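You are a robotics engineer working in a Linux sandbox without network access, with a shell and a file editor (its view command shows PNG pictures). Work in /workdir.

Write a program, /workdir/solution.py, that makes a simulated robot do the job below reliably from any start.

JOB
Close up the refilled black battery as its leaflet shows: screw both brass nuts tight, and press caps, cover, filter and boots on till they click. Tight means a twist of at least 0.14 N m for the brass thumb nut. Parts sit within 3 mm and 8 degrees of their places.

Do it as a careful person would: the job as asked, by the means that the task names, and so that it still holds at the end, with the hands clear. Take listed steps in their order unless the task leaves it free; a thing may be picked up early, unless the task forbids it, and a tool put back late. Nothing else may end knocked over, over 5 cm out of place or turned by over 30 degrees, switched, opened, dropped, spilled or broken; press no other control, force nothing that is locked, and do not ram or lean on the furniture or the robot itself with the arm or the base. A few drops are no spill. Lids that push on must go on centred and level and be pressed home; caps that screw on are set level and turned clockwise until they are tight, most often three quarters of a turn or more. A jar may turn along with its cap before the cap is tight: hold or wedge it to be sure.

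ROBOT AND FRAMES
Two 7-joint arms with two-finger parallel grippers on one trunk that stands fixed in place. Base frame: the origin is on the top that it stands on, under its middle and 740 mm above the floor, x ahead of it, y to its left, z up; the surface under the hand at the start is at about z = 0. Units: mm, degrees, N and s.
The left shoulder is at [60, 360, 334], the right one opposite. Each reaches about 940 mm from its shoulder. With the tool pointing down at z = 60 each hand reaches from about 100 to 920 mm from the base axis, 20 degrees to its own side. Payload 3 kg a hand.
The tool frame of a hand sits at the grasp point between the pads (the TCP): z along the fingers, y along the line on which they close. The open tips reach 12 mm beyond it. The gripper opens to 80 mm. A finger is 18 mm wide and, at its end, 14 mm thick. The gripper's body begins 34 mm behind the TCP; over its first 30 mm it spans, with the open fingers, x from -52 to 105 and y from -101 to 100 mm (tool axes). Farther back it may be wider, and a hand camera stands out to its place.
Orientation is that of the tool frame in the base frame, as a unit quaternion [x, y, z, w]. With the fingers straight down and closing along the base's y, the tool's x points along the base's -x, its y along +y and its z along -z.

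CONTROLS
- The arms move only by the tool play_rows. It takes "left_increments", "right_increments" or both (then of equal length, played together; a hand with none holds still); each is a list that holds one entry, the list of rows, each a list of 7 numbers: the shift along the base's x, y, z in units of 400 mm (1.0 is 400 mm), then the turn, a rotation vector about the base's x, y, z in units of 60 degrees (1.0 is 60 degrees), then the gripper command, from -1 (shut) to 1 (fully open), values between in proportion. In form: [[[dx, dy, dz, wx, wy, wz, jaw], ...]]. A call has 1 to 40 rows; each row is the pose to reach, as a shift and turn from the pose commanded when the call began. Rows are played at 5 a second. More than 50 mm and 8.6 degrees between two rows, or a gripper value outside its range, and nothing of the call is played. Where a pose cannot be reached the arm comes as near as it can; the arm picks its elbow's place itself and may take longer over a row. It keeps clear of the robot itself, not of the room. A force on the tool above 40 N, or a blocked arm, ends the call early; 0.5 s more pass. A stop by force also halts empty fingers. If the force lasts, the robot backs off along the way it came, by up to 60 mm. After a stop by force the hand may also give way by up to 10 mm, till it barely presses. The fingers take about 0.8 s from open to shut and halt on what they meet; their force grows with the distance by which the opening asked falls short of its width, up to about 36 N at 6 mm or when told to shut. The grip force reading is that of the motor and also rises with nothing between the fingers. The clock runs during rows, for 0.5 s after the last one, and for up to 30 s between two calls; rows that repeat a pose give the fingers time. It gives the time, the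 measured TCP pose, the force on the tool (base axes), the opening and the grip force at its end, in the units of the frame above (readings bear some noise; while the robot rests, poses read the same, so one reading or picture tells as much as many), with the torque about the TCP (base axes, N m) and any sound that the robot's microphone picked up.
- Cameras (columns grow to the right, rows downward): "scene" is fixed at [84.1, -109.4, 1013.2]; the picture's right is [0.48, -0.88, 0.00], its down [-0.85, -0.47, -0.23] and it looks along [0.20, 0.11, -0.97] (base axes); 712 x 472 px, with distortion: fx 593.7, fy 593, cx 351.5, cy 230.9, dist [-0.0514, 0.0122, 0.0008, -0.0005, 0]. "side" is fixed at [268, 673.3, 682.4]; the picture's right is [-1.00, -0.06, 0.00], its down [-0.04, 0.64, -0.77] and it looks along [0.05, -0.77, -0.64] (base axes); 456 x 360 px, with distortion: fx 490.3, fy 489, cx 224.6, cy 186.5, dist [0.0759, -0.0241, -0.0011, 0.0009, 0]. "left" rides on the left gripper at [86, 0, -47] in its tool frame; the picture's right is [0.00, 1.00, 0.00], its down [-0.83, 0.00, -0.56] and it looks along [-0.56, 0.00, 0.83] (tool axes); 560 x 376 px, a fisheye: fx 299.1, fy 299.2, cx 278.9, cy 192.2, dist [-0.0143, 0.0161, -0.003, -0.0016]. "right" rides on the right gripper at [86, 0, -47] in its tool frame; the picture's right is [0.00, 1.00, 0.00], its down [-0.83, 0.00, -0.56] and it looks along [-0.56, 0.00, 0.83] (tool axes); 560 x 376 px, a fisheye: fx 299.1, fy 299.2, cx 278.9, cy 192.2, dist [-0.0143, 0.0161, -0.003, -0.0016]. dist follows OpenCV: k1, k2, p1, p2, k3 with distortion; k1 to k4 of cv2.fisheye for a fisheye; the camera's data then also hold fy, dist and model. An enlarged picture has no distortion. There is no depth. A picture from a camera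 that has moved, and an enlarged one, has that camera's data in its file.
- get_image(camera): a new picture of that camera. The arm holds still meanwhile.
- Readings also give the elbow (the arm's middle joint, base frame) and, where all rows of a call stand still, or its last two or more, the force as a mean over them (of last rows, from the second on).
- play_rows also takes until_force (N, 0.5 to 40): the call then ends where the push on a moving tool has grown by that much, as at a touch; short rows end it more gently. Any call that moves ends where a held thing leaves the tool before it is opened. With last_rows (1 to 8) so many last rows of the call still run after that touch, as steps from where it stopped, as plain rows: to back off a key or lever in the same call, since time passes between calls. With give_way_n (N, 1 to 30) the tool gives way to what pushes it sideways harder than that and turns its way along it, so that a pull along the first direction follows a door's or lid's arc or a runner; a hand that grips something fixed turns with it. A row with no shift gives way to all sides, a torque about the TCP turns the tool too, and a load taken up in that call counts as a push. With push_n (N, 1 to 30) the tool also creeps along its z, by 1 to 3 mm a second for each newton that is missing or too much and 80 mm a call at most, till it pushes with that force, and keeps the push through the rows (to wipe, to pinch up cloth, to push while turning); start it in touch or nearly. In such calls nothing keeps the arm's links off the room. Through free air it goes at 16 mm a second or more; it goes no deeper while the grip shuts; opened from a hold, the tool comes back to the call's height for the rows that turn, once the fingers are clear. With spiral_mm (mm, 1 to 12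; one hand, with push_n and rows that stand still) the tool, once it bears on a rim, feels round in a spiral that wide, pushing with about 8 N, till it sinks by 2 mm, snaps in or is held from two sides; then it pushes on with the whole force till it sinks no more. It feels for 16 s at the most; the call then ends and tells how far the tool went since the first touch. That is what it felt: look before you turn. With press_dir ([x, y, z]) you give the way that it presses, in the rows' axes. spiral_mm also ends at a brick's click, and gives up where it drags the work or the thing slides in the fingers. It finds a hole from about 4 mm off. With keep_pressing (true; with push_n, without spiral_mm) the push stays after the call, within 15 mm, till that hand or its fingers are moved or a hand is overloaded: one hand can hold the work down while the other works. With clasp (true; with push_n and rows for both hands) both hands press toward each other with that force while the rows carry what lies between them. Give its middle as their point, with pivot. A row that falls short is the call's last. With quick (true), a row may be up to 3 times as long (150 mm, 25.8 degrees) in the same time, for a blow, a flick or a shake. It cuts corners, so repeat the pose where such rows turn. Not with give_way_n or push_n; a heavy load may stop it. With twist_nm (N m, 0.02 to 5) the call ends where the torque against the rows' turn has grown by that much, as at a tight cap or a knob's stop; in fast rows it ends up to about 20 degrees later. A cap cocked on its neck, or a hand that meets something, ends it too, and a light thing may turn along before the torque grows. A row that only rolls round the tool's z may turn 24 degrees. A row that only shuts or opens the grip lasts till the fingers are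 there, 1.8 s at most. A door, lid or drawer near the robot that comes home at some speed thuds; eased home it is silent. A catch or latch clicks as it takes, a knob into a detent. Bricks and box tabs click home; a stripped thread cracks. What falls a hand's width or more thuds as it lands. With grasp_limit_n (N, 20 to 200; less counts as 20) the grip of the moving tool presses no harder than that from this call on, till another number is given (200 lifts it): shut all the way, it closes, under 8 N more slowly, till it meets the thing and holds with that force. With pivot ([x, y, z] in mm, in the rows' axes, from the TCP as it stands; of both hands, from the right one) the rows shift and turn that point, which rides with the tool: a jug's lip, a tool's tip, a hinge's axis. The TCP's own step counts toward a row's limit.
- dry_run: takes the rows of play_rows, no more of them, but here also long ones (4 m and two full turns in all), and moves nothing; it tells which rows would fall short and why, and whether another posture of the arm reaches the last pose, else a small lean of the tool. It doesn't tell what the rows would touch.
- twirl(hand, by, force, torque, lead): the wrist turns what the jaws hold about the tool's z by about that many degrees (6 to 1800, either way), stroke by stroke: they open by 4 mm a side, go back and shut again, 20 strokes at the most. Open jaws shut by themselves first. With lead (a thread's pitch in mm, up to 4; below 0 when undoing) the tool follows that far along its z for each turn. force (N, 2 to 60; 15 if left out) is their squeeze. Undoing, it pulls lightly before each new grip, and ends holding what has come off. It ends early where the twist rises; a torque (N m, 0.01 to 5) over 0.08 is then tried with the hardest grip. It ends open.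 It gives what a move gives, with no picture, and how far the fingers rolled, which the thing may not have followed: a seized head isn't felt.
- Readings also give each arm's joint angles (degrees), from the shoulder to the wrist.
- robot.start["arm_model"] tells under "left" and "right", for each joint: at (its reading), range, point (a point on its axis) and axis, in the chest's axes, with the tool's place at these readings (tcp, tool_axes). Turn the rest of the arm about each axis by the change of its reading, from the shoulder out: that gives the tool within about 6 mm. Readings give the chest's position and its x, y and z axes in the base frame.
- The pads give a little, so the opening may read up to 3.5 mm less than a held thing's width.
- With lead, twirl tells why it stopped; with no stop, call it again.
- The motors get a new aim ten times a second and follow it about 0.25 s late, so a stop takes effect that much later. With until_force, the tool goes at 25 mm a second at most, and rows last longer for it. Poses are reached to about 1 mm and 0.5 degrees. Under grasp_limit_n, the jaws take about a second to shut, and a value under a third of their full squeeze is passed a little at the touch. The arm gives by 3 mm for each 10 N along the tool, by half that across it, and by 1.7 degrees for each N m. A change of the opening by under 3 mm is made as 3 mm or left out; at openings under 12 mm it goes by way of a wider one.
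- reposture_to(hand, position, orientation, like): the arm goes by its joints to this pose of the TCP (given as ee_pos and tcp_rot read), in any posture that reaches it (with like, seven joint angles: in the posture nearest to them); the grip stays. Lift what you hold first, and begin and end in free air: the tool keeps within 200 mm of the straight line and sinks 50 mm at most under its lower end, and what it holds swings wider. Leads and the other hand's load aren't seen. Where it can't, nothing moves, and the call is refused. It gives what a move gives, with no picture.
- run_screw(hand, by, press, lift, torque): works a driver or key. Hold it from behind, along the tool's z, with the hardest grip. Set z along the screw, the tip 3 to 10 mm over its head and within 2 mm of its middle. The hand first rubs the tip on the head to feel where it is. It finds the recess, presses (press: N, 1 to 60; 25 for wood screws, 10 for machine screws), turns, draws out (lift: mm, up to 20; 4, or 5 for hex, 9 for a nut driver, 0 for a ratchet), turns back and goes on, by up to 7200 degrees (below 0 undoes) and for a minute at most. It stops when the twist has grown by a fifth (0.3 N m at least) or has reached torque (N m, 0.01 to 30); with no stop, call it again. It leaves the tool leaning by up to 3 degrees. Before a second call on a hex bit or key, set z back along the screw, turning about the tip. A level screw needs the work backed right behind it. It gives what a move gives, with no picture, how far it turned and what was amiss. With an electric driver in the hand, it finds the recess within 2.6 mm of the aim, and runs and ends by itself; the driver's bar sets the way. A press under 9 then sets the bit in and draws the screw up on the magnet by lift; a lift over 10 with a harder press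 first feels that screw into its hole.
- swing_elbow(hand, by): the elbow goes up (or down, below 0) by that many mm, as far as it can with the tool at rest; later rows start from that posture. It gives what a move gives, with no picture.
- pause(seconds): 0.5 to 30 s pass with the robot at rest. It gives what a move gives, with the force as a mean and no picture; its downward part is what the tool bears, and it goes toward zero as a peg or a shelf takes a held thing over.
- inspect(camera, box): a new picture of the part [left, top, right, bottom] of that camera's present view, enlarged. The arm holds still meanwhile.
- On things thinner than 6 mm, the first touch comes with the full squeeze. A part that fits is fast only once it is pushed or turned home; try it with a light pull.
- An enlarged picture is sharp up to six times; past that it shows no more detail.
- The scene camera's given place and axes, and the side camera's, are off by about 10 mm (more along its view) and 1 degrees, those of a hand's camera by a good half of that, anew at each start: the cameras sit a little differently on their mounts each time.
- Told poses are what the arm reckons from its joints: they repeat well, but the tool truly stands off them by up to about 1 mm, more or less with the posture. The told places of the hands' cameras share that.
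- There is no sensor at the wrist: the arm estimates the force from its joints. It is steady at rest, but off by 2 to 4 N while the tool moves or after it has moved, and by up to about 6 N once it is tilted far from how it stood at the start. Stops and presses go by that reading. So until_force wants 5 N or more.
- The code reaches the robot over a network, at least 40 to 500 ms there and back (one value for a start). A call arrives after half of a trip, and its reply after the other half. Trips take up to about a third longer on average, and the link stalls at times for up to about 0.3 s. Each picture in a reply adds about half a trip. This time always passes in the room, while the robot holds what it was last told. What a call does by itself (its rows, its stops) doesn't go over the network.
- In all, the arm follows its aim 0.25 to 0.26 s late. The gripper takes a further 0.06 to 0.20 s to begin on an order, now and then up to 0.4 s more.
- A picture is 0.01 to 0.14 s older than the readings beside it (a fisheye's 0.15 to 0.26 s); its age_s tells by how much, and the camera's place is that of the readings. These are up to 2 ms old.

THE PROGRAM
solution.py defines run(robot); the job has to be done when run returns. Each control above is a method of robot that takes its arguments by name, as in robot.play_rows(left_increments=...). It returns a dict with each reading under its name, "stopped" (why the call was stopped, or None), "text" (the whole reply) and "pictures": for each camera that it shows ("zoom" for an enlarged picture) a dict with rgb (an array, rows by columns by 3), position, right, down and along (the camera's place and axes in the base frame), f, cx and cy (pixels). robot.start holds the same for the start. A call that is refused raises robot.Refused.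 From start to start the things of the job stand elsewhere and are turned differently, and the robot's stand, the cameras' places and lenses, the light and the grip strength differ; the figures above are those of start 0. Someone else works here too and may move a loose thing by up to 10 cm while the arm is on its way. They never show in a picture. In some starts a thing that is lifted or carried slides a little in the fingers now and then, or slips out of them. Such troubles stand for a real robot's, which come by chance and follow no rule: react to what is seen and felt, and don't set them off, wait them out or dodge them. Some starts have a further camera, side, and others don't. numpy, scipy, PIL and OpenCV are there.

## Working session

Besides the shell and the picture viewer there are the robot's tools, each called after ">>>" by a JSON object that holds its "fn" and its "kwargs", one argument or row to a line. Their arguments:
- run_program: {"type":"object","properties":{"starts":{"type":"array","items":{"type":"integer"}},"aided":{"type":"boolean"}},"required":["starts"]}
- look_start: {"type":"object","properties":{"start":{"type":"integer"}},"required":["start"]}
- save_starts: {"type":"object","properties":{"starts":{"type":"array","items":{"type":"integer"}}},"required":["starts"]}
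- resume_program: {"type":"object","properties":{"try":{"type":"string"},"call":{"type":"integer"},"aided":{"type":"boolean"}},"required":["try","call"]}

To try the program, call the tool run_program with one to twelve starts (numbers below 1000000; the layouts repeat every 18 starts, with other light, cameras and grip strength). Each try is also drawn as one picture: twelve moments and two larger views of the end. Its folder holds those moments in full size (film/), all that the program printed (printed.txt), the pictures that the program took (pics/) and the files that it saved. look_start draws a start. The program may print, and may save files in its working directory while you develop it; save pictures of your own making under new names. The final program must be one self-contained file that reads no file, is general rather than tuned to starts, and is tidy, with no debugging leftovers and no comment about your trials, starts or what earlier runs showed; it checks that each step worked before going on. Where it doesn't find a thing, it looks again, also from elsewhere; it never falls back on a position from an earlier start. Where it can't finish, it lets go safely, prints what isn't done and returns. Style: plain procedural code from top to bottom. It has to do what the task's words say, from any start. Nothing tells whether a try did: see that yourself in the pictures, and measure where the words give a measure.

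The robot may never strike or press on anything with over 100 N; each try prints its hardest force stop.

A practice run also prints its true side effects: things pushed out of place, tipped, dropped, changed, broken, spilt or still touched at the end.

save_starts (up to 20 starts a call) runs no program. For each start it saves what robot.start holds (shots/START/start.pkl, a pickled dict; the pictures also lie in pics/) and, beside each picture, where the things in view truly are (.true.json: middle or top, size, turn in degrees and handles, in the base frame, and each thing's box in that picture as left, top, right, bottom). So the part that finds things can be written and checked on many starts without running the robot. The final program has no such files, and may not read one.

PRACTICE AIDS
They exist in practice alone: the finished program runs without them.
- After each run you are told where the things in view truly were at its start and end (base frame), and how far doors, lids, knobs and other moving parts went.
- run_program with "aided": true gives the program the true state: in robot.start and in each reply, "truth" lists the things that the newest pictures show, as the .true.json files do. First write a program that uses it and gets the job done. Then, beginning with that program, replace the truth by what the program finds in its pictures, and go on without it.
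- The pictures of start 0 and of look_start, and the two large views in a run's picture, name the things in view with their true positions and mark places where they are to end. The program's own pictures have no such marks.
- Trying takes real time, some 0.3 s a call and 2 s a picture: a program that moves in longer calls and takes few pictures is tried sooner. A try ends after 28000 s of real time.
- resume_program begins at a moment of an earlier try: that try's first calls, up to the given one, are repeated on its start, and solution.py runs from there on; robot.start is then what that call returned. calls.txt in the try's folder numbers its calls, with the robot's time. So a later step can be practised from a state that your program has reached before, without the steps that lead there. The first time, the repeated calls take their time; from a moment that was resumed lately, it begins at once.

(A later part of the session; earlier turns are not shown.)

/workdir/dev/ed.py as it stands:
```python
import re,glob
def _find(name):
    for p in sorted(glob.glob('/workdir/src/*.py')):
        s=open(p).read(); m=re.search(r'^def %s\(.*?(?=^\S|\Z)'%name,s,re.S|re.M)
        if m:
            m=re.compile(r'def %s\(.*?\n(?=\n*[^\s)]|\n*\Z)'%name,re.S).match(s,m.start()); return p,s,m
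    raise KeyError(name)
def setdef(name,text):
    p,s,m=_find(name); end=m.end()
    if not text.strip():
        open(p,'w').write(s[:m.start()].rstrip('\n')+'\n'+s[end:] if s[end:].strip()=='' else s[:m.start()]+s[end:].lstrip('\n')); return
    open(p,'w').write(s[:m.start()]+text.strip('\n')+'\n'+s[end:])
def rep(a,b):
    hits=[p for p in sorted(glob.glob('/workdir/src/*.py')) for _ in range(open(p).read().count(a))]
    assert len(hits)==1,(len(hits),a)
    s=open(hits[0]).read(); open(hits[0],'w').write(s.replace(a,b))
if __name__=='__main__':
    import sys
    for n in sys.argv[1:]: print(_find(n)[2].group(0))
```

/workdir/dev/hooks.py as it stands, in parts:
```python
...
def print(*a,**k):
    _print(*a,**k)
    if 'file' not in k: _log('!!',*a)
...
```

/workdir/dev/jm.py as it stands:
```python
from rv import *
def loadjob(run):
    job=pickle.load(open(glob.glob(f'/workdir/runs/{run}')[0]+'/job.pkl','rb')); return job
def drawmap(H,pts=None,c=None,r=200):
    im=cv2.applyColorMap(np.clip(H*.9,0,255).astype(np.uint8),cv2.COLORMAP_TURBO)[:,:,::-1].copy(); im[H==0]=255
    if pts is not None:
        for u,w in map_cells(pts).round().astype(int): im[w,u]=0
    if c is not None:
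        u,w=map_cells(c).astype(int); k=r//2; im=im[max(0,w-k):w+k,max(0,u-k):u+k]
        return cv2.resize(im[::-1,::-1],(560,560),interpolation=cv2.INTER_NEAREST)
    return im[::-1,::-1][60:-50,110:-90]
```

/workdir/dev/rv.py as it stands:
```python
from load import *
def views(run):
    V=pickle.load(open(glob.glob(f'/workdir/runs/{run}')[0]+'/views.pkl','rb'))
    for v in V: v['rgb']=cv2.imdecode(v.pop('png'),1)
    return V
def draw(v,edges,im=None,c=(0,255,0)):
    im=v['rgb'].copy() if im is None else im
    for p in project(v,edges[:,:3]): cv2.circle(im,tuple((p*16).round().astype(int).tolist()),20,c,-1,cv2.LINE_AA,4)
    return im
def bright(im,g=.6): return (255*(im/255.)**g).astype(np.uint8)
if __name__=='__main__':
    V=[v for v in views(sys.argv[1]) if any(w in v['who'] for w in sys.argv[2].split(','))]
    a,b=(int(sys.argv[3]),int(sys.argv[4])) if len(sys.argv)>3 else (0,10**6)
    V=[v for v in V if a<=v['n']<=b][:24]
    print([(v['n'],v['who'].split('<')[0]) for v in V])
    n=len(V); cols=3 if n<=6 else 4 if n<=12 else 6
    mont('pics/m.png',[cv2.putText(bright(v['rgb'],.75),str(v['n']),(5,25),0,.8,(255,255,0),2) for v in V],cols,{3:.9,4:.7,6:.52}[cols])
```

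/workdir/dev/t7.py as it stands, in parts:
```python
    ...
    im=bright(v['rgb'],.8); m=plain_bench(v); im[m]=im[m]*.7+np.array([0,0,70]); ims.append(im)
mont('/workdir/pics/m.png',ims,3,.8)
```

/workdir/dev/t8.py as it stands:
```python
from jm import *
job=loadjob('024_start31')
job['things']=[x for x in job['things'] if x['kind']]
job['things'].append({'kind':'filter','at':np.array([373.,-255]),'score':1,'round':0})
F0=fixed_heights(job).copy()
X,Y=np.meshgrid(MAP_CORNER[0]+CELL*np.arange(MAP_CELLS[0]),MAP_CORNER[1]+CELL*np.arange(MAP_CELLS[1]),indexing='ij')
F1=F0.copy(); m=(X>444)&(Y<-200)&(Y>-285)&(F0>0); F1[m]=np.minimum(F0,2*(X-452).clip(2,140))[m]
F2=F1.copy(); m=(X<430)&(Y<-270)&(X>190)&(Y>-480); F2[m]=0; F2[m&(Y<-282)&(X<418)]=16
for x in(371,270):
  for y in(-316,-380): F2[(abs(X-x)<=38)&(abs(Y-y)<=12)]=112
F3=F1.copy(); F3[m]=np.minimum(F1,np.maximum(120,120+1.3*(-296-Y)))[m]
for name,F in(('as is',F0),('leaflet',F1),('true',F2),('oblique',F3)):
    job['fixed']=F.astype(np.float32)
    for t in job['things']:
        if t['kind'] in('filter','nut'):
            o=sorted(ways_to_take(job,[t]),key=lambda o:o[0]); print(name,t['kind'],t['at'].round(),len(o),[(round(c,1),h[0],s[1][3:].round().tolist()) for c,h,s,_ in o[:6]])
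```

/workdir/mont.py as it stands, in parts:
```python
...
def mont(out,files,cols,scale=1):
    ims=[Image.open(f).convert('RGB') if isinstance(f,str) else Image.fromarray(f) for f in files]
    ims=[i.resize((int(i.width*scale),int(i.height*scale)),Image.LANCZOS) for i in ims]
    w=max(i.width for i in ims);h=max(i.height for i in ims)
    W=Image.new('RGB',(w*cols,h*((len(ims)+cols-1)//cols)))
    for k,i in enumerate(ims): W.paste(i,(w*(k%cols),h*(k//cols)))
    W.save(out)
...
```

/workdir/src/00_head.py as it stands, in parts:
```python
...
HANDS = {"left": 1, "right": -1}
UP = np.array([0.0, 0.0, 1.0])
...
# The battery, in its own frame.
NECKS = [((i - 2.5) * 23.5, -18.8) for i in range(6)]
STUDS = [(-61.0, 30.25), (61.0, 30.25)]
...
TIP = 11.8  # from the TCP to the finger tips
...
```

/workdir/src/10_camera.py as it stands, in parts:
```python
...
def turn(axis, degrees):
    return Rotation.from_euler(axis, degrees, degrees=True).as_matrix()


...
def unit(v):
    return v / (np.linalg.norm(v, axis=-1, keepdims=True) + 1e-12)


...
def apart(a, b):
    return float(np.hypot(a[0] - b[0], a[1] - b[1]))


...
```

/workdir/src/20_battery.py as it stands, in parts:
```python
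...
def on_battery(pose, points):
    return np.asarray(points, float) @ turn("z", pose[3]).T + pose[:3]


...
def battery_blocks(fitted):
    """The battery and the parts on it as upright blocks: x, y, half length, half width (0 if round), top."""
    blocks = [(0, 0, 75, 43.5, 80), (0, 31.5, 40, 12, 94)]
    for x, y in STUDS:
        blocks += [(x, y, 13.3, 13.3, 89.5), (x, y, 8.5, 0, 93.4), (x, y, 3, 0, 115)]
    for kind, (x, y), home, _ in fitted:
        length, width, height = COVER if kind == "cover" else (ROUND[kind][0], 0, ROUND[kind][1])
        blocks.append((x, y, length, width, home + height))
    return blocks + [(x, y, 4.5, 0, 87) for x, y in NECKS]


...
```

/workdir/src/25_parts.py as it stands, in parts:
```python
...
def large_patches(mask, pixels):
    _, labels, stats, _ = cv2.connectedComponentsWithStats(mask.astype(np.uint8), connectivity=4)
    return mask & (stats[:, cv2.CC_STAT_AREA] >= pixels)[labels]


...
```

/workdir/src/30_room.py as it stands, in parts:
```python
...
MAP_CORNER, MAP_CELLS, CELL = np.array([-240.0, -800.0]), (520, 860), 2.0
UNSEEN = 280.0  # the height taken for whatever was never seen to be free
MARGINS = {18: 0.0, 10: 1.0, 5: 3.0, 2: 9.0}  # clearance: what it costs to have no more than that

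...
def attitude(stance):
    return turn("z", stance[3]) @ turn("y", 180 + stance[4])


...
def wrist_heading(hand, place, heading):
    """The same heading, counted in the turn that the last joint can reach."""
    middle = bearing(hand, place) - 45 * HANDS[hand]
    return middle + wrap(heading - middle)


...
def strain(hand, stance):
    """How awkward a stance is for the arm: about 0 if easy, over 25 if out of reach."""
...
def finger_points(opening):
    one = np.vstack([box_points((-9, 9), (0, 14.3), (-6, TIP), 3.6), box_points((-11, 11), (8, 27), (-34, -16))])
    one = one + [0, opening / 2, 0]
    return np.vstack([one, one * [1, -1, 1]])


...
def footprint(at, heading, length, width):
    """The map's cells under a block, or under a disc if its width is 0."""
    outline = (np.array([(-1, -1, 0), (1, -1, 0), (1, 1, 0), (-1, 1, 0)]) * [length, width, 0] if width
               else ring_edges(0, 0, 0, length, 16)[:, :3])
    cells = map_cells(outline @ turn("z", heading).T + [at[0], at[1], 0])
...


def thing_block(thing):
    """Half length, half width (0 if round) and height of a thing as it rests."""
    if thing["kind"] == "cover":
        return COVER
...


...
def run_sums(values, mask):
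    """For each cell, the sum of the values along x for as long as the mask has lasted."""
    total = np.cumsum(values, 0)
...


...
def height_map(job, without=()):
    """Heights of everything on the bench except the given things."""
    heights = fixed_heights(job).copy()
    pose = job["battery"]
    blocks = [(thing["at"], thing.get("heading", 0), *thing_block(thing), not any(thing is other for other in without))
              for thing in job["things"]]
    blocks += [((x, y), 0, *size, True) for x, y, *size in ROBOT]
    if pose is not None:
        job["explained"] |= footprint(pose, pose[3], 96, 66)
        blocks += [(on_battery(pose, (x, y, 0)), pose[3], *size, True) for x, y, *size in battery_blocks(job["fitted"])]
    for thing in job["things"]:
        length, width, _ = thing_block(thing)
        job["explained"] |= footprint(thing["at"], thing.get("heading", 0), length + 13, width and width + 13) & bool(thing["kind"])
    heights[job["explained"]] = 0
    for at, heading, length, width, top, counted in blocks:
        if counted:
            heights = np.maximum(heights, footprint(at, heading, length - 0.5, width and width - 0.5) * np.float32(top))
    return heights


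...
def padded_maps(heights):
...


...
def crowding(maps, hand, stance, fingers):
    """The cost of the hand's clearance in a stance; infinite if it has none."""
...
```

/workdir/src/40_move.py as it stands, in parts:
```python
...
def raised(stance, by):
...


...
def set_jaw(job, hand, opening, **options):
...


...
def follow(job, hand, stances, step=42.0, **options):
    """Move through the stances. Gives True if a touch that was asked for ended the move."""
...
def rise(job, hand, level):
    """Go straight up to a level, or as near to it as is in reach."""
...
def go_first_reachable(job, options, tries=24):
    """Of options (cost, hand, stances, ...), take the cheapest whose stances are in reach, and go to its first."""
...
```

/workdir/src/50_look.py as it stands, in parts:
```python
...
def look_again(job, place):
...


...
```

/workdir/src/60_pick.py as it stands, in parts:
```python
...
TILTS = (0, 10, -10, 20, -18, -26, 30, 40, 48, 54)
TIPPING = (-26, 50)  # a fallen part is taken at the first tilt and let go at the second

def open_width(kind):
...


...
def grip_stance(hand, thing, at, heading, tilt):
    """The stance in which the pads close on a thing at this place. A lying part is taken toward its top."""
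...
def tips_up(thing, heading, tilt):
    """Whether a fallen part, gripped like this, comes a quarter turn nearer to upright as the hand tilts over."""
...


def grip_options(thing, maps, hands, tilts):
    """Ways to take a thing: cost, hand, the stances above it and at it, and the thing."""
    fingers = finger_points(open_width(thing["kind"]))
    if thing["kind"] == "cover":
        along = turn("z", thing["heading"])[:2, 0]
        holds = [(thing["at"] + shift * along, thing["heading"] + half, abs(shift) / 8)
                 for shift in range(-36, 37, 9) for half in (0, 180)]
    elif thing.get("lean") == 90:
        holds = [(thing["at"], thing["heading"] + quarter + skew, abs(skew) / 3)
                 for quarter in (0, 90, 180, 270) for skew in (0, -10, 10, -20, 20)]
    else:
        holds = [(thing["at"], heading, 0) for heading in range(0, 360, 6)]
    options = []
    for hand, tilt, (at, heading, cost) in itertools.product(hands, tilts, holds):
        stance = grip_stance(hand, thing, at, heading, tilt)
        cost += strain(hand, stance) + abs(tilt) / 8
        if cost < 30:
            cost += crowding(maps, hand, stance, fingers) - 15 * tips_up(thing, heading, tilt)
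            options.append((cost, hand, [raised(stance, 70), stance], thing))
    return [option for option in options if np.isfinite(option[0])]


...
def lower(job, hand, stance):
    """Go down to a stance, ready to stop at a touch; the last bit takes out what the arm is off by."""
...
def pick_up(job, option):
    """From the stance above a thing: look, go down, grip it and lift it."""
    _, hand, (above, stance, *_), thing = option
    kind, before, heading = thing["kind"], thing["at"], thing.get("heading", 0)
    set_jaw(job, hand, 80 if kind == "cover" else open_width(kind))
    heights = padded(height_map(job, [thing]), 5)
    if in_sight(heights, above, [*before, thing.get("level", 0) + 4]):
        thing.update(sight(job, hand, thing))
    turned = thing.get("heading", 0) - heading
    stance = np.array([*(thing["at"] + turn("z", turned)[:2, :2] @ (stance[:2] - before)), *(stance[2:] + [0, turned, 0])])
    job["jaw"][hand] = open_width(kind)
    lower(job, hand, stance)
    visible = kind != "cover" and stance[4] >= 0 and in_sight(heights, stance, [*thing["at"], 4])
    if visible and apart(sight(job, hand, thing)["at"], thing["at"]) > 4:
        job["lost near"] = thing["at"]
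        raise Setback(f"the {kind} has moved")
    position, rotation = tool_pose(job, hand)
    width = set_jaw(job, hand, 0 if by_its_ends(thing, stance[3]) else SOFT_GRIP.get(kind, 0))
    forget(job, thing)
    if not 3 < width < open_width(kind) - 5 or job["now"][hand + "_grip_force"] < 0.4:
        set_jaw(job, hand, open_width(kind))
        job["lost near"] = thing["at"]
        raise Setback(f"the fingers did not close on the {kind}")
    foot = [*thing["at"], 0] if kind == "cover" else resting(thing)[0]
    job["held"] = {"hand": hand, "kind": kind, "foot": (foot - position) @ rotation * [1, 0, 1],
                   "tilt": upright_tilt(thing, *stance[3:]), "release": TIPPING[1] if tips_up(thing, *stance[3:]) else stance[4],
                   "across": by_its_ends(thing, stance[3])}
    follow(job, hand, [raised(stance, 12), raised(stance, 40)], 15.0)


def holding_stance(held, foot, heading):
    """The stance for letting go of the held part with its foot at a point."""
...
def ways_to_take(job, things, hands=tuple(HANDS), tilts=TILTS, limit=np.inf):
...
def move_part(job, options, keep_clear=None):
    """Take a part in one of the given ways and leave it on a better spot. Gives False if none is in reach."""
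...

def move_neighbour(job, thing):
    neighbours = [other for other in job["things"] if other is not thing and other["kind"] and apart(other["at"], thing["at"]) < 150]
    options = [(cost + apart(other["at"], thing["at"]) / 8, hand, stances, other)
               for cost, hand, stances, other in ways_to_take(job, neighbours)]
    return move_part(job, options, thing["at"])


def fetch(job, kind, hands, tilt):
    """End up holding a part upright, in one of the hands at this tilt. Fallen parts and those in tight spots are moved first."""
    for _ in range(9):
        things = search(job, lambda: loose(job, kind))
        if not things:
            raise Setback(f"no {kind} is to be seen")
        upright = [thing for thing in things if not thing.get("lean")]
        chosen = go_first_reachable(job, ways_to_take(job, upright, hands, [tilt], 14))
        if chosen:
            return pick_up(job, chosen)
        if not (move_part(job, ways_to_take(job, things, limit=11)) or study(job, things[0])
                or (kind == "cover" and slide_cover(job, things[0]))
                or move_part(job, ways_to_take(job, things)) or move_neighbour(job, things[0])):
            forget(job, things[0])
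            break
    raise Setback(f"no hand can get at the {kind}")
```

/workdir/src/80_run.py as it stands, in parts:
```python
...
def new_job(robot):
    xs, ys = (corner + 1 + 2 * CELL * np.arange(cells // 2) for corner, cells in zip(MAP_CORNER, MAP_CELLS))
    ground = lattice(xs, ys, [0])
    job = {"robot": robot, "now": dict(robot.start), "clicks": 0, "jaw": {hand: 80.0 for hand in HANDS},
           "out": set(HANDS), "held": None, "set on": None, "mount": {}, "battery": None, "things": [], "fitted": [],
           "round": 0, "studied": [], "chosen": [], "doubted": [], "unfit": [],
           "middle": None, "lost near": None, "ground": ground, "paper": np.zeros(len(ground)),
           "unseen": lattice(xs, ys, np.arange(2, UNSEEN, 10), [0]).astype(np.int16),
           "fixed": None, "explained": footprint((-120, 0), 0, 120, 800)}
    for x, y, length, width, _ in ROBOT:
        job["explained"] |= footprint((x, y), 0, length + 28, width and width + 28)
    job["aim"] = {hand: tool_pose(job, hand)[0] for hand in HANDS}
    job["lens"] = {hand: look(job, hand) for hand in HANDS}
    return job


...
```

```bash
cd /workdir/dev && python3 - <<'E'
s=open('t8.py').read()
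i=s.index("for name,F in")
s=s[:i]+'''P=job['battery'].copy()
for name,F in(('leaflet',F1),('oblique',F3),('true',F2)):
  job['fixed']=F.astype(np.float32)
  for d in((0,45),(0,80),(0,120),(-45,0),(-120,0)):
    job['battery']=np.r_[on_battery(P,(*d,0)),P[3]]; print(name,d)
    for t in job['things']:
        if t['kind'] in('filter','nut') or t['kind']=='spacer' and t['at'][1]<0:
            o=sorted(ways_to_take(job,[t]),key=lambda o:o[0]); print('   ',t['kind'],t['at'].round(),len(o),[(round(c),h[0],*s[1][3:].round().astype(int).tolist()) for c,h,s,_ in o[:3]])
'''
open('t8.py','w').write(s)
E
python3 t8.py
```

```text
leaflet (0, 45)
    spacer [ 193. -185.] 124 [(1, 'l', -84, 0), (1, 'l', -78, 0), (2, 'l', -78, 10)]
    nut [ 315. -248.] 22 [(5, 'l', -102, -18), (5, 'l', -90, -18), (5, 'l', -84, -18)]
    nut [ 424. -233.] 1 [(10, 'l', 18, 0)]
    filter [ 373. -255.] 2 [(11, 'l', -126, -18), (18, 'r', 234, -18)]
leaflet (0, 80)
    spacer [ 193. -185.] 267 [(0, 'l', -78, 0), (0, 'l', -72, 0), (0, 'l', -66, 0)]
    nut [ 315. -248.] 54 [(3, 'l', -102, -18), (3, 'l', -96, -18), (3, 'l', -90, -26)]
    nut [ 424. -233.] 1 [(10, 'l', 18, 0)]
    filter [ 373. -255.] 2 [(11, 'l', -126, -18), (18, 'r', 234, -18)]
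leaflet (0, 120)
    spacer [ 193. -185.] 546 [(0, 'l', -120, 0), (0, 'l', -126, 0), (0, 'l', -114, 0)]
    nut [ 315. -248.] 92 [(3, 'l', -102, -18), (3, 'l', -96, -18), (3, 'l', -90, -26)]
    nut [ 424. -233.] 1 [(10, 'l', 18, 0)]
    filter [ 373. -255.] 2 [(11, 'l', -126, -18), (18, 'r', 234, -18)]
leaflet (-45, 0)
    spacer [ 193. -185.] 0 []
    nut [ 315. -248.] 0 []
    nut [ 424. -233.] 1 [(10, 'l', 18, 0)]
    filter [ 373. -255.] 0 []
leaflet (-120, 0)
    spacer [ 193. -185.] 0 []
    nut [ 315. -248.] 14 [(5, 'l', -96, -18), (5, 'l', -90, -18), (5, 'l', -84, -18)]
    nut [ 424. -233.] 1 [(10, 'l', 18, 0)]
    filter [ 373. -255.] 2 [(11, 'l', -126, -18), (18, 'r', 234, -18)]
oblique (0, 45)
    spacer [ 193. -185.] 124 [(1, 'l', -84, 0), (1, 'l', -78, 0), (2, 'l', -78, 10)]
    nut [ 315. -248.] 22 [(5, 'l', -102, -18), (5, 'l', -90, -18), (5, 'l', -84, -18)]
    nut [ 424. -233.] 2 [(9, 'r', 18, 0), (10, 'l', 18, 0)]
    filter [ 373. -255.] 2 [(11, 'l', -126, -18), (18, 'r', 234, -18)]
oblique (0, 80)
    spacer [ 193. -185.] 267 [(0, 'l', -78, 0), (0, 'l', -72, 0), (0, 'l', -66, 0)]
    nut [ 315. -248.] 54 [(3, 'l', -102, -18), (3, 'l', -96, -18), (3, 'l', -90, -26)]
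    nut [ 424. -233.] 2 [(9, 'r', 18, 0), (10, 'l', 18, 0)]
    filter [ 373. -255.] 2 [(11, 'l', -126, -18), (18, 'r', 234, -18)]
oblique (0, 120)
    spacer [ 193. -185.] 546 [(0, 'l', -120, 0), (0, 'l', -126, 0), (0, 'l', -114, 0)]
    nut [ 315. -248.] 92 [(3, 'l', -102, -18), (3, 'l', -96, -18), (3, 'l', -90, -26)]
    nut [ 424. -233.] 2 [(9, 'r', 18, 0), (10, 'l', 18, 0)]
    filter [ 373. -255.] 2 [(11, 'l', -126, -18), (18, 'r', 234, -18)]
oblique (-45, 0)
    spacer [ 193. -185.] 0 []
    nut [ 315. -248.] 0 []
    nut [ 424. -233.] 2 [(9, 'r', 18, 0), (10, 'l', 18, 0)]
    filter [ 373. -255.] 0 []
oblique (-120, 0)
    spacer [ 193. -185.] 0 []
    nut [ 315. -248.] 14 [(5, 'l', -96, -18), (5, 'l', -90, -18), (5, 'l', -84, -18)]
    nut [ 424. -233.] 2 [(9, 'r', 18, 0), (10, 'l', 18, 0)]
    filter [ 373. -255.] 2 [(11, 'l', -126, -18), (18, 'r', 234, -18)]
true (0, 45)
    spacer [ 193. -185.] 130 [(0, 'l', -168, 0), (1, 'l', -84, 0), (1, 'l', -78, 0)]
    nut [ 315. -248.] 53 [(2, 'l', -102, -10), (2, 'l', -84, -10), (4, 'l', -108, -10)]
    nut [ 424. -233.] 4 [(9, 'r', 18, 0), (9, 'r', 12, 0), (10, 'l', 12, 0)]
    filter [ 373. -255.] 6 [(10, 'l', -126, -10), (10, 'l', -84, -10), (11, 'l', -126, -18)]
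true (0, 80)
    spacer [ 193. -185.] 281 [(0, 'l', -150, 0), (0, 'l', -156, 0), (0, 'l', -162, 0)]
    nut [ 315. -248.] 87 [(2, 'l', -102, -10), (2, 'l', -96, -18), (2, 'l', -96, -10)]
    nut [ 424. -233.] 6 [(9, 'r', 18, 0), (9, 'r', 12, 0), (10, 'l', 12, 0)]
    filter [ 373. -255.] 9 [(10, 'l', -126, -10), (10, 'l', -84, -10), (11, 'r', 120, 54)]
true (0, 120)
    spacer [ 193. -185.] 594 [(0, 'l', -120, 0), (0, 'l', -126, 0), (0, 'l', -114, 0)]
    nut [ 315. -248.] 133 [(2, 'l', -102, -10), (2, 'l', -96, -18), (2, 'l', -96, -10)]
    nut [ 424. -233.] 6 [(9, 'r', 18, 0), (9, 'r', 12, 0), (10, 'l', 12, 0)]
    filter [ 373. -255.] 9 [(10, 'l', -126, -10), (10, 'l', -84, -10), (11, 'r', 120, 54)]
true (-45, 0)
    spacer [ 193. -185.] 0 []
    nut [ 315. -248.] 0 []
    nut [ 424. -233.] 4 [(9, 'r', 18, 0), (9, 'r', 12, 0), (10, 'l', 12, 0)]
    filter [ 373. -255.] 2 [(10, 'l', -84, -10), (15, 'r', -84, -10)]
true (-120, 0)
    spacer [ 193. -185.] 0 []
    nut [ 315. -248.] 34 [(2, 'l', -102, -10), (2, 'l', -96, -10), (2, 'l', -90, -10)]
    nut [ 424. -233.] 6 [(9, 'r', 18, 0), (9, 'r', 12, 0), (10, 'l', 12, 0)]
    filter [ 373. -255.] 8 [(10, 'l', -126, -10), (10, 'l', -84, -10), (11, 'l', -126, -18)]
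```

```bash
cd /workdir && cp -r src /tmp/src_bak4 && cd dev && python3 - <<'E'
from ed import *
setdef('fixed_heights','''
def leaflet_heights(taken, white):
    """The leaflets, wide white sheets at the back of the bench, lean away from the robot. Gives 0 where there is none."""
    taken = ndimage.binary_closing(taken, np.ones((5, 1)), border_value=1)
    depth, rest = (2 * CELL * run_sums(taken[::way], taken[::way])[::way] for way in (1, -1))
    front = (depth + rest > 130) & (depth < 70) & ~np.logical_and.accumulate(taken, 0)
    front &= ndimage.maximum_filter(ndimage.uniform_filter(np.where(white, 1.0, -1.0) * front, (35, 50)), (1, 50)) > 0.08
    hem = taken & (depth <= 16)
    ends = hem & ndimage.maximum_filter(white, (5, 3)) & ndimage.maximum_filter(front & hem, (7, 51))
    return np.minimum(UNSEEN, 2.0 * depth) * (run_sums(ndimage.binary_propagation(front, mask=front | ends), taken) > 0)


def fixed_heights(job):
    """The height of what stands on the bench, from the space not seen to be free."""
    if job["fixed"] is None:
        solid = np.zeros((MAP_CELLS[0] // 2, MAP_CELLS[1] // 2, int(UNSEEN / 10) + 1), bool)
        solid[tuple(((job["unseen"][:, :3] - [*MAP_CORNER, 0]) // [2 * CELL, 2 * CELL, 10]).astype(int).T)] = True
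        heights = 10.0 * np.argmin(solid, 2)
        heights *= large_patches(heights > 0, 12)
        leaflets = leaflet_heights(heights > 0, job["paper"].reshape(heights.shape) > 0)
        heights = np.where(leaflets > 0, leaflets, ndimage.maximum_filter(heights * (leaflets == 0), 3))
        job["fixed"] = np.kron(heights, np.ones((2, 2))).astype(np.float32)
    return job["fixed"]
''')
E
cat > t9.py <<'E'
from jm import *
ims=[]
for run in sys.argv[1:]:
    job=loadjob(run); job['fixed']=None; H=height_map(job)
    ims.append(cv2.putText(np.ascontiguousarray(drawmap(H)),run,(5,25),0,.8,(0,0,0),2))
mont('/workdir/pics/m.png',ims,3,.75)
E
python3 t9.py 024_start{19,20,21,26,31,34} 021_start{18,23,25,29,33,35}
```

```text
(no output)
```

View /workdir/pics/m.png

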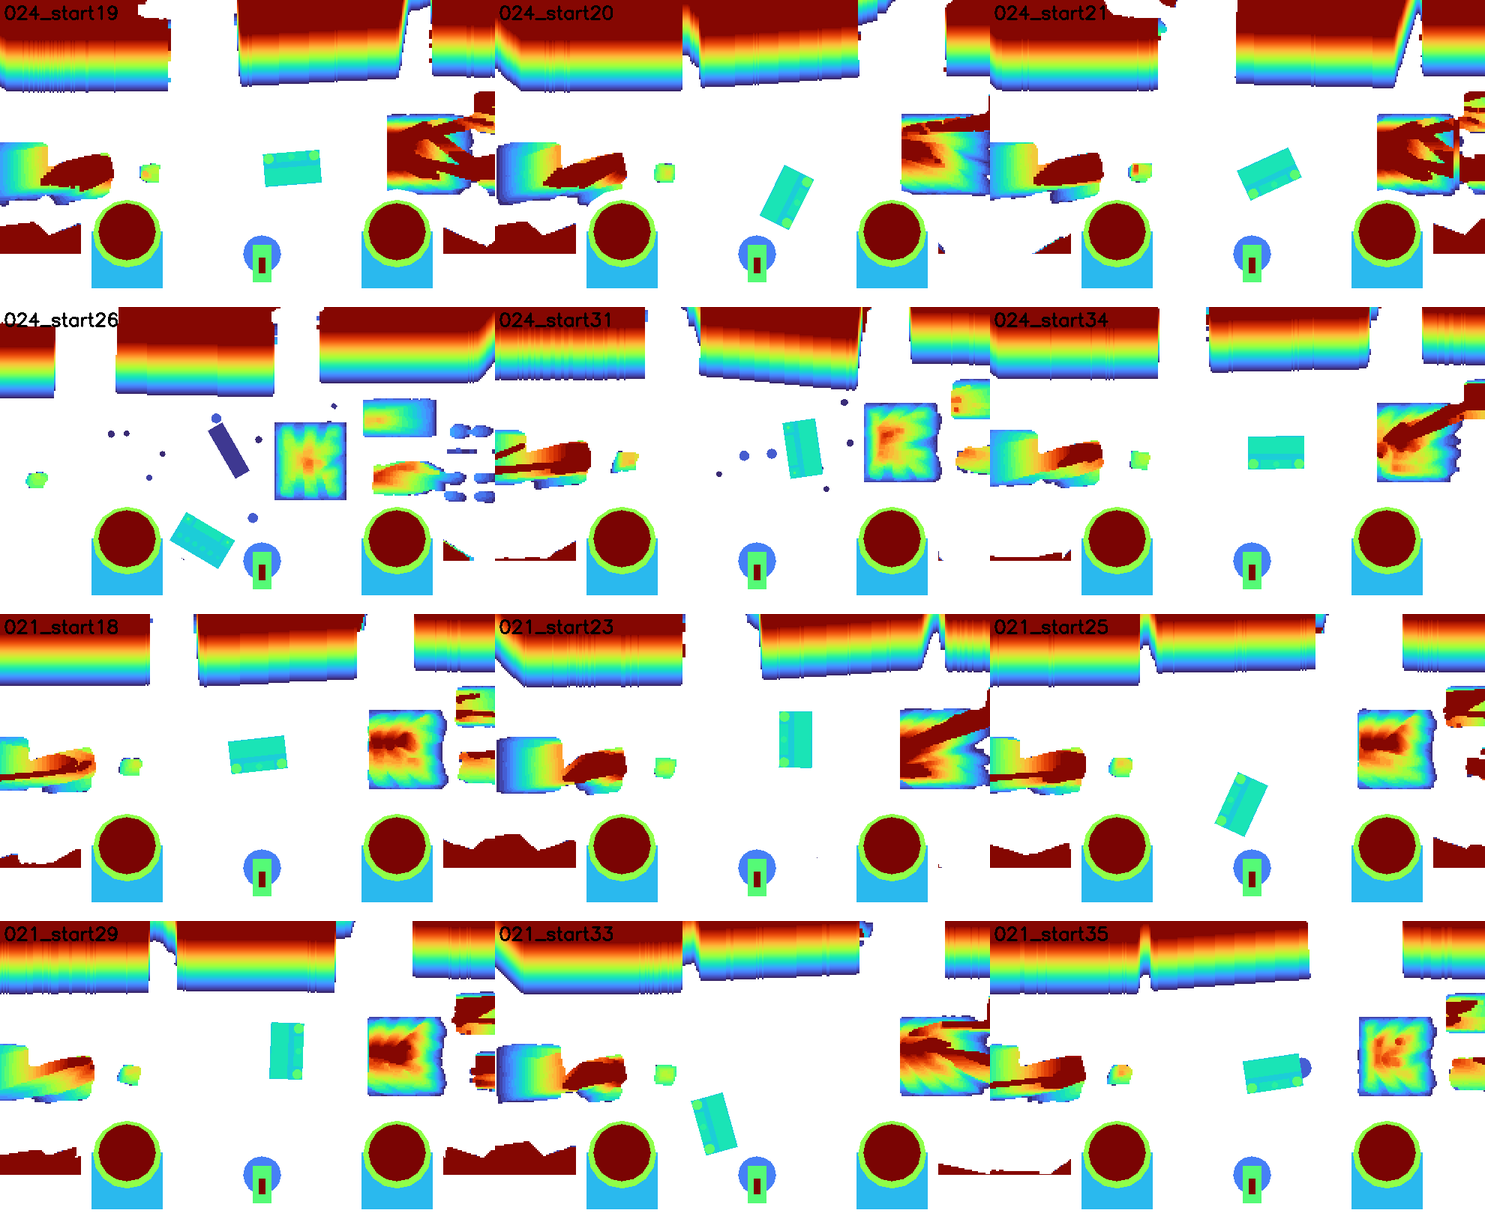

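```bash
cd /workdir/dev && python3 - <<'E'
from ed import *
rep('''    return np.minimum(UNSEEN, 2.0 * depth) * (run_sums(ndimage.binary_propagation(front, mask=front | ends), taken) > 0)
''','''    sheets = run_sums(ndimage.binary_propagation(front, mask=front | ends), taken) > 0
    return np.minimum(UNSEEN, 2.0 * ndimage.maximum_filter(depth * sheets, (1, 7))) * sheets
''')
setdef('grip_options','''
def grip_options(thing, maps, hands, tilts, asides=(0,)):
    """Ways to take a thing: cost, hand, the stances above it and at it, and the thing.

    A hand that stands aside opens wider, and one finger draws the thing to the middle as it closes.
    """
    if thing["kind"] == "cover":
        along = turn("z", thing["heading"])[:2, 0]
        holds = [(thing["at"] + shift * along, thing["heading"] + half, abs(shift) / 8)
                 for shift in range(-36, 37, 9) for half in (0, 180)]
    elif thing.get("lean") == 90:
        holds = [(thing["at"], thing["heading"] + quarter + skew, abs(skew) / 3)
                 for quarter in (0, 90, 180, 270) for skew in (0, -10, 10, -20, 20)]
    else:
        holds = [(thing["at"], heading, 0) for heading in range(0, 360, 6)]
    options = []
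    for aside in np.array(asides) * (80 - open_width(thing["kind"])) / 2:
        fingers = finger_points(open_width(thing["kind"]) + 2 * abs(aside))
        if aside:
            fingers = np.vstack([fingers, finger_points(open_width(thing["kind"]))])
        for hand, tilt, (at, heading, cost) in itertools.product(hands, tilts, holds):
            stance = grip_stance(hand, thing, at + aside * turn("z", heading)[:2, 1], heading, tilt)
            cost += strain(hand, stance) + abs(tilt) / 8 + abs(aside) / 8
            if cost < 30:
                cost += crowding(maps, hand, stance, fingers) - 15 * tips_up(thing, heading, tilt)
                options.append((cost, hand, [raised(stance, 70), stance], thing))
    return [option for option in options if np.isfinite(option[0])]
''')
setdef('ways_to_take','''
def ways_to_take(job, things, hands=tuple(HANDS), tilts=TILTS, limit=np.inf, asides=(0,)):
    options = [grip_options(thing, padded_maps(height_map(job, [thing])), hands, tilts, asides) for thing in things]
    return [option for option in itertools.chain(*options) if option[0] < limit]
''')
rep('''TIPPING = (-26, 50)''','''ASIDES = (0, -0.5, 0.5, -1, 1)  # as shares of what the jaws can span
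TIPPING = (-26, 50)''')
s=open('t8.py').read()
i=s.index("F0=")
s=s[:i]+'''P=job['battery'].copy(); job['fixed']=None
for d in((0,0),(0,42),(-42,0)):
    job['battery']=np.r_[on_battery(P,(*d,0)),P[3]]; print(d)
    for t in job['things']:
        if t['kind'] in('filter','nut') or t['kind']=='spacer' and t['at'][1]<0:
            t0=time.time()
            o=sorted(ways_to_take(job,[t],asides=ASIDES),key=lambda o:o[0]); print('   ',t['kind'],t['at'].round(),len(o),[(round(c),h[0],*s[1][3:].round().astype(int).tolist(),round(apart(s[1],t['at']))) for c,h,s,_ in o[:5]],round(time.time()-t0))
'''
open('t8.py','w').write(s)
E
python3 t8.py
```

```text
(0, 0)
    spacer [ 193. -185.] 132 [(6, 'l', 0, 0, 14), (6, 'l', 6, -18, 1), (7, 'l', -180, 10, 14), (7, 'l', 12, -18, 1), (8, 'l', 0, -10, 14)] 2
    nut [ 315. -248.] 0 [] 3
    nut [ 424. -233.] 0 [] 3
    filter [ 373. -255.] 0 [] 3
(0, 42)
    spacer [ 193. -185.] 417 [(1, 'l', -84, 0, 0), (1, 'l', -78, 0, 0), (2, 'l', -84, 0, 14), (2, 'l', -84, 10, 0), (3, 'l', -78, 10, 0)] 2
    nut [ 315. -248.] 21 [(8, 'r', 90, 40, 2), (9, 'r', 96, 40, 2), (10, 'r', 102, 40, 2), (11, 'r', 108, 40, 2), (11, 'l', -108, -18, 1)] 2
    nut [ 424. -233.] 11 [(4, 'l', 18, 0, 0), (5, 'l', 18, 0, 13), (6, 'l', 24, 0, 13), (11, 'r', 24, 0, 13), (11, 'r', 18, 0, 13)] 3
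    filter [ 373. -255.] 68 [(5, 'l', -84, -18, 1), (5, 'l', -78, -18, 1), (6, 'l', -84, -26, 1), (6, 'l', -78, -26, 1), (7, 'l', -120, -18, 14)] 2
(-42, 0)
    spacer [ 193. -185.] 0 [] 2
    nut [ 315. -248.] 0 [] 2
    nut [ 424. -233.] 16 [(4, 'l', 18, 0, 0), (5, 'l', 18, 0, 13), (6, 'l', 24, 0, 13), (7, 'r', 24, 0, 27), (7, 'r', 18, 0, 27)] 3
    filter [ 373. -255.] 2 [(11, 'l', -90, -18, 1), (16, 'r', -90, -18, 1)] 3
```

```bash
cd /workdir/dev && python3 - <<'E'
from ed import *
rep('''def fetch(job, kind, hands, tilt):''','''def push_battery(job, moved):
    """Push the battery to a pose beside its own, with the finger tips low on a wall so that it does not tip."""
    pose, fingers, maps = job["battery"], finger_points(44), padded_maps(height_map(job))
    way = unit((moved - pose)[:3])
    wall = on_battery(pose, -way @ turn("z", pose[3]) * CASE)
    options = []
    for hand, tilt, level in itertools.product(HANDS, (30, 40, 20), (30, 40, 50)):
        heading = wrist_heading(hand, wall, np.degrees(np.arctan2(-way[1], -way[0])))
        touch = holding_stance({"foot": (9, 0, TIP), "release": tilt}, wall + level * UP, heading)
        start, end = touch - [*(8 * way), 0, 0], touch + [*(moved - pose), 0]
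        cost = strain(hand, start) + crowding(maps, hand, start, fingers) + crowding(maps, hand, touch, fingers[:0]) + level / 4
        options.append((cost, hand, [raised(start, 70), start, end]))
    chosen = go_first_reachable(job, options)
    if chosen:
        _, hand, (above, start, end) = chosen
        set_jaw(job, hand, 44)
        lower(job, hand, start)
        job.update({"shifted": True, "battery": moved, "lost near": moved[:2]})
        follow(job, hand, [end, end - [*(12 * way), 0, 0]], 2.0)
        rise(job, hand, above[2])
        look_again(job, moved)
    return bool(chosen)


def shift_battery(job, thing):
    """Once in the job, the battery may go a little aside to let a hand get at a part. Parts in its way are moved first."""
    pose, fixtures, plans = job["battery"], height_map({**job, "battery": None}, job["things"]), []
    parts = [other for other in job["things"] if other["kind"] and apart(other["at"], pose) < 220]
    for quarter in () if job["shifted"] else (0, 90, 180, 270):
        moved = pose + [*(SHIFT * turn("z", pose[3] + quarter)[:, 0]), 0]
        ground = footprint(moved, pose[3], CASE[0] + 6, CASE[1] + 6)
        after = {**job, "battery": moved}
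        if not fixtures[footprint(moved, pose[3], *HALO)].any() and ways_to_take(after, [thing], asides=ASIDES):
            under = [footprint(part["at"], part.get("heading", 0), *thing_block(part)[:2])[ground].any() for part in parts]
            cost = sum(5 if hit else min((option[0] for option in ways_to_take(after, [part])), default=40)
                       for part, hit in zip(parts, under))
            plans.append((cost, moved, list(itertools.compress(parts, under))))
    return any(move_part(job, ways_to_take(job, in_the_way), moved) if in_the_way else push_battery(job, moved)
               for _, moved, in_the_way in sorted(plans, key=lambda plan: plan[0]))


def fetch(job, kind, hands, tilt):''')
rep('''                or move_part(job, ways_to_take(job, things)) or move_neighbour(job, things[0])):''',
'''                or move_part(job, ways_to_take(job, things, asides=ASIDES))
                or move_neighbour(job, things[0]) or shift_battery(job, things[0])):''')
setdef('move_neighbour','''
def move_neighbour(job, thing):
    """Move a part away from the thing, if other parts are what keeps the hand from it."""
    neighbours = [other for other in job["things"] if other is not thing and other["kind"] and apart(other["at"], thing["at"]) < 150]
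    if not ways_to_take({**job, "things": [thing]}, [thing]):
        return False
    options = [(cost + apart(other["at"], thing["at"]) / 8, hand, stances, other)
               for cost, hand, stances, other in ways_to_take(job, neighbours)]
    return move_part(job, options, thing["at"])
''')
rep('''TIPPING = (-26, 50)''','''SHIFT = 45.0  # how far the battery may be pushed
TIPPING = (-26, 50)''')
rep('''NECKS = [''','''CASE = (75.0, 43.5, 80.0)  # half length, half width, height
NECKS = [''')
rep('''[(0, 0, 75, 43.5, 80),''','''[(0, 0, *CASE),''')
rep('''footprint(pose, pose[3], 96, 66)''','''footprint(pose, pose[3], *HALO)''')
rep('''MARGINS = {''','''HALO = (96, 66)  # half length and width of the ground that the battery hides or shades
MARGINS = {''')
rep('''"round": 0, "studied": [],''','''"round": 0, "studied": [], "shifted": False,''')
rep('''    job["jaw"][hand] = open_width(kind)
    lower(job, hand, stance)
''','''    opening = min(80, open_width(kind) + 2 * abs((stance[:2] - thing["at"]) @ attitude(stance)[:2, 1]))
    if abs(opening - job["jaw"][hand]) > 3:
        set_jaw(job, hand, opening)
    lower(job, hand, stance)
''')
E
cat x6.py; cd ..; grep -n -E "STEP|!!|sight|chose" runs/024_start26/trace.txt | cut -c1-110 | sed -n 10,90p
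```

```text
def run(robot):
    job=new_job(robot)
    s=stance_of(job,'left')
    follow(job,'left',[np.array([480,330,620,-140,0.]),np.array([400,250,620,-140,-35.])])
    look(job,'left'); look_at(job,'left',[0,-100,400],380)
35:  chose (1.8, 'right', [152.0, 158.0, 393.0, 11.0, 34.0], [34, 5, 36, 105, 26, 90, 55])
40:  chose (2.6, 'right', [214.0, 104.0, 17.0, 132.0, -20.0], [21, 24, 45, 144, 11, 12, -80])
42:  sight cap [213.3 103.6] 0.95
48:  chose (8.1, 'right', [68.0, 218.0, 99.0, 59.0, -20.0], [91, 16, -3, 132, -30, 17, 57])
66:== STEP cap True 1
68:  chose (0.3, 'right', [333.0, 102.0, 15.0, 54.0, 0.0], [58, 23, 1, 130, -1, 28, 6])
70:  sight cap [333.9 103.5] 0.93
73:  sight cap [333.8 103.9] 0.84
77:  chose (3.5, 'right', [57.0, 200.0, 95.0, 59.0, 0.0], [78, 17, 13, 125, -6, 39, 35])
95:== STEP cap True 2
105:  chose (3.3, 'right', [282.0, 332.0, 15.0, 138.0, 0.0], [45, 57, 37, 80, -37, 56, -47])
107:  sight cap [282.3 331.5] 0.93
110:  sight cap [282.1 332. ] 0.95
123:  chose (1.9, 'right', [45.0, 179.0, 95.0, 59.0, 0.0], [50, 18, 41, 129, -20, 39, 47])
141:== STEP cap True 3
148:  chose None
151:  chose (7.3, 'right', [220.0, 341.0, 17.0, 126.0, -26.0], [50, 48, 28, 99, 4, 23, -63])
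153:  sight cap [218.9 341.1] 0.95
159:!! cap: the cap slipped out of the fingers
162:  chose (1.9, 'right', [294.0, 209.0, 333.0, 3.0, 34.0], [46, 24, 16, 87, 22, 89, 54])
164:  chose None
167:  chose (-11.3, 'right', [249.0, 210.0, 16.0, 186.0, -26.0], [27, 47, 44, 105, -11, 54, -115])
169:!! cap: the cap lies the other way round
173:  chose (1.9, 'right', [294.0, 209.0, 333.0, 3.0, 34.0], [42, 25, 20, 87, 20, 88, 55])
176:  chose (0.0, 'right', [248.0, 210.0, 15.0, 120.0, 0.0], [43, 35, 29, 115, -27, 37, -30])
178:  sight cap [249.3 210.2] 0.93
181:  sight cap [249.1 210.5] 0.95
185:  chose (2.3, 'right', [32.0, 159.0, 96.0, 59.0, 0.0], [34, 22, 58, 132, -30, 40, 54])
203:== STEP cap True 4
204:  chose None
205:  chose None
210:  chose (2.8, 'left', [-35.0, 570.0, 330.0, 85.0, 50.0], [-54, -33, -44, 144, -21, 114, 4])
212:  chose (3.1, 'left', [125.0, 549.0, 330.0, 56.0, 50.0], [-36, -31, -26, 148, -11, 111, 4])
214:  chose (3.0, 'left', [288.0, 280.0, 330.0, -15.0, 50.0], [5, -20, 12, 141, 4, 109, -1])
216:  chose (2.9, 'left', [282.0, 493.0, 330.0, 23.0, 50.0], [-17, -17, -11, 138, -5, 109, -2])
218:  chose (0.2, 'left', [198.0, 600.0, 330.0, 38.0, 34.0], [-29, -29, -22, 144, -15, 97, -4])
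220:  chose (0.3, 'left', [316.0, 452.0, 330.0, 13.0, 34.0], [-11, -26, -6, 143, -4, 97, -2])
221:  chose None
223:  chose (9.1, 'left', [71.0, 522.0, 19.0, 96.0, 54.0], [-47, 8, -41, 162, 10, 67, -4])
225:  sight cap [ 73.1 517.3] 0.93
228:!! cap: the cap lies the other way round
230:  chose None
233:  chose (10.2, 'left', [72.0, 520.0, 16.0, 120.0, 48.0], [-49, 1, -51, 168, 18, 59, 4])
235:!! cap: the cap lies the other way round
237:  chose None
239:  chose (10.8, 'left', [72.0, 519.0, 17.0, 96.0, 40.0], [-44, -7, -49, 172, -2, 53, 8])
241:  sight cap [ 72.9 517.6] 1.0
244:  sight cap [ 73.4 517.6] 0.86
248:  chose (7.4, 'left', [267.0, 89.0, 17.0, 15.0, 40.0], [25, 17, 15, 149, 39, 47, 20])
255:  chose (0.4, 'left', [302.0, 65.0, 333.0, -32.0, 34.0], [29, -8, 16, 125, 9, 96, 11])
261:  chose (3.2, 'right', [263.0, 88.0, 17.0, 0.0, -20.0], [-58, -27, 131, 143, 4, 14, 73])
263:  sight cap [262.5  88.1] 0.93
275:!! cap: the cap slipped out of the fingers
277:  chose (0.4, 'right', [351.0, 35.0, 333.0, 33.0, 34.0], [36, 11, 15, 102, 7, 99, 17])
279:  chose None
280:  chose None
287:  chose None
289:  chose (21.5, 'left', [251.0, 473.0, 20.0, 90.0, 20.0], [-102, -44, 82, 173, 74, 66, -2])
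291:  sight cover [252.5 471.8] 0.75
297:  chose (5.8, 'left', [296.0, 89.0, 20.0, 30.0, 20.0], [-51, -54, 104, 151, 87, 72, 13])
304:  chose (0.4, 'left', [333.0, 67.0, 333.0, -29.0, 34.0], [-45, -31, 77, 120, 26, 104, -11])
306:  chose None
307:  chose None
311:  chose (12.9, 'left', [169.0, 443.0, 19.0, 6.0, 54.0], [-100, 11, 73, 167, -26, 67, 7])
313:  sight cap [165.5 442.5] 0.93
316:  sight cap [165.6 442.5] 0.7
320:!! cap: the cap slipped out of the fingers
323:  chose (0.3, 'left', [381.0, 271.0, 333.0, -10.0, 34.0], [-42, -24, 51, 132, 13, 99, -12])
325:  chose None
329:  chose (9.1, 'left', [224.0, 377.0, 16.0, 20.0, 48.0], [-62, 3, 50, 166, 4, 60, 4])
331:  sight cap [222.2 375.8] 0.8
334:  sight cap [222.3 375.6] 0.82
338:  chose (-3.4, 'left', [273.0, 180.0, 16.0, 15.0, 48.0], [-37, 30, 53, 153, 3, 49, 34])
345:  chose (0.4, 'left', [304.0, 160.0, 333.0, -25.0, 34.0], [-28, -35, 55, 135, 22, 102, -14])
347:  chose None
349:  chose (-10.0, 'left', [276.0, 182.0, 16.0, -165.0, -26.0], [17, -2, 16, 164, 32, 39, -160])
351:  sight cap [268.8 179.6] 0.91
358:  chose (9.7, 'left', [284.0, 197.0, 16.0, 45.0, 50.0], [68, 24, -49, 155, 68, 69, 1])
365:  chose (0.4, 'left', [320.0, 177.0, 333.0, -22.0, 34.0], [78, -25, -42, 136, -5, 96, 22])
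371:  chose (2.5, 'right', [280.0, 193.0, 17.0, 114.0, -20.0], [46, 30, 22, 126, 18, 14, -68])
373:  sight cap [278.8 192.6] 0.95
```

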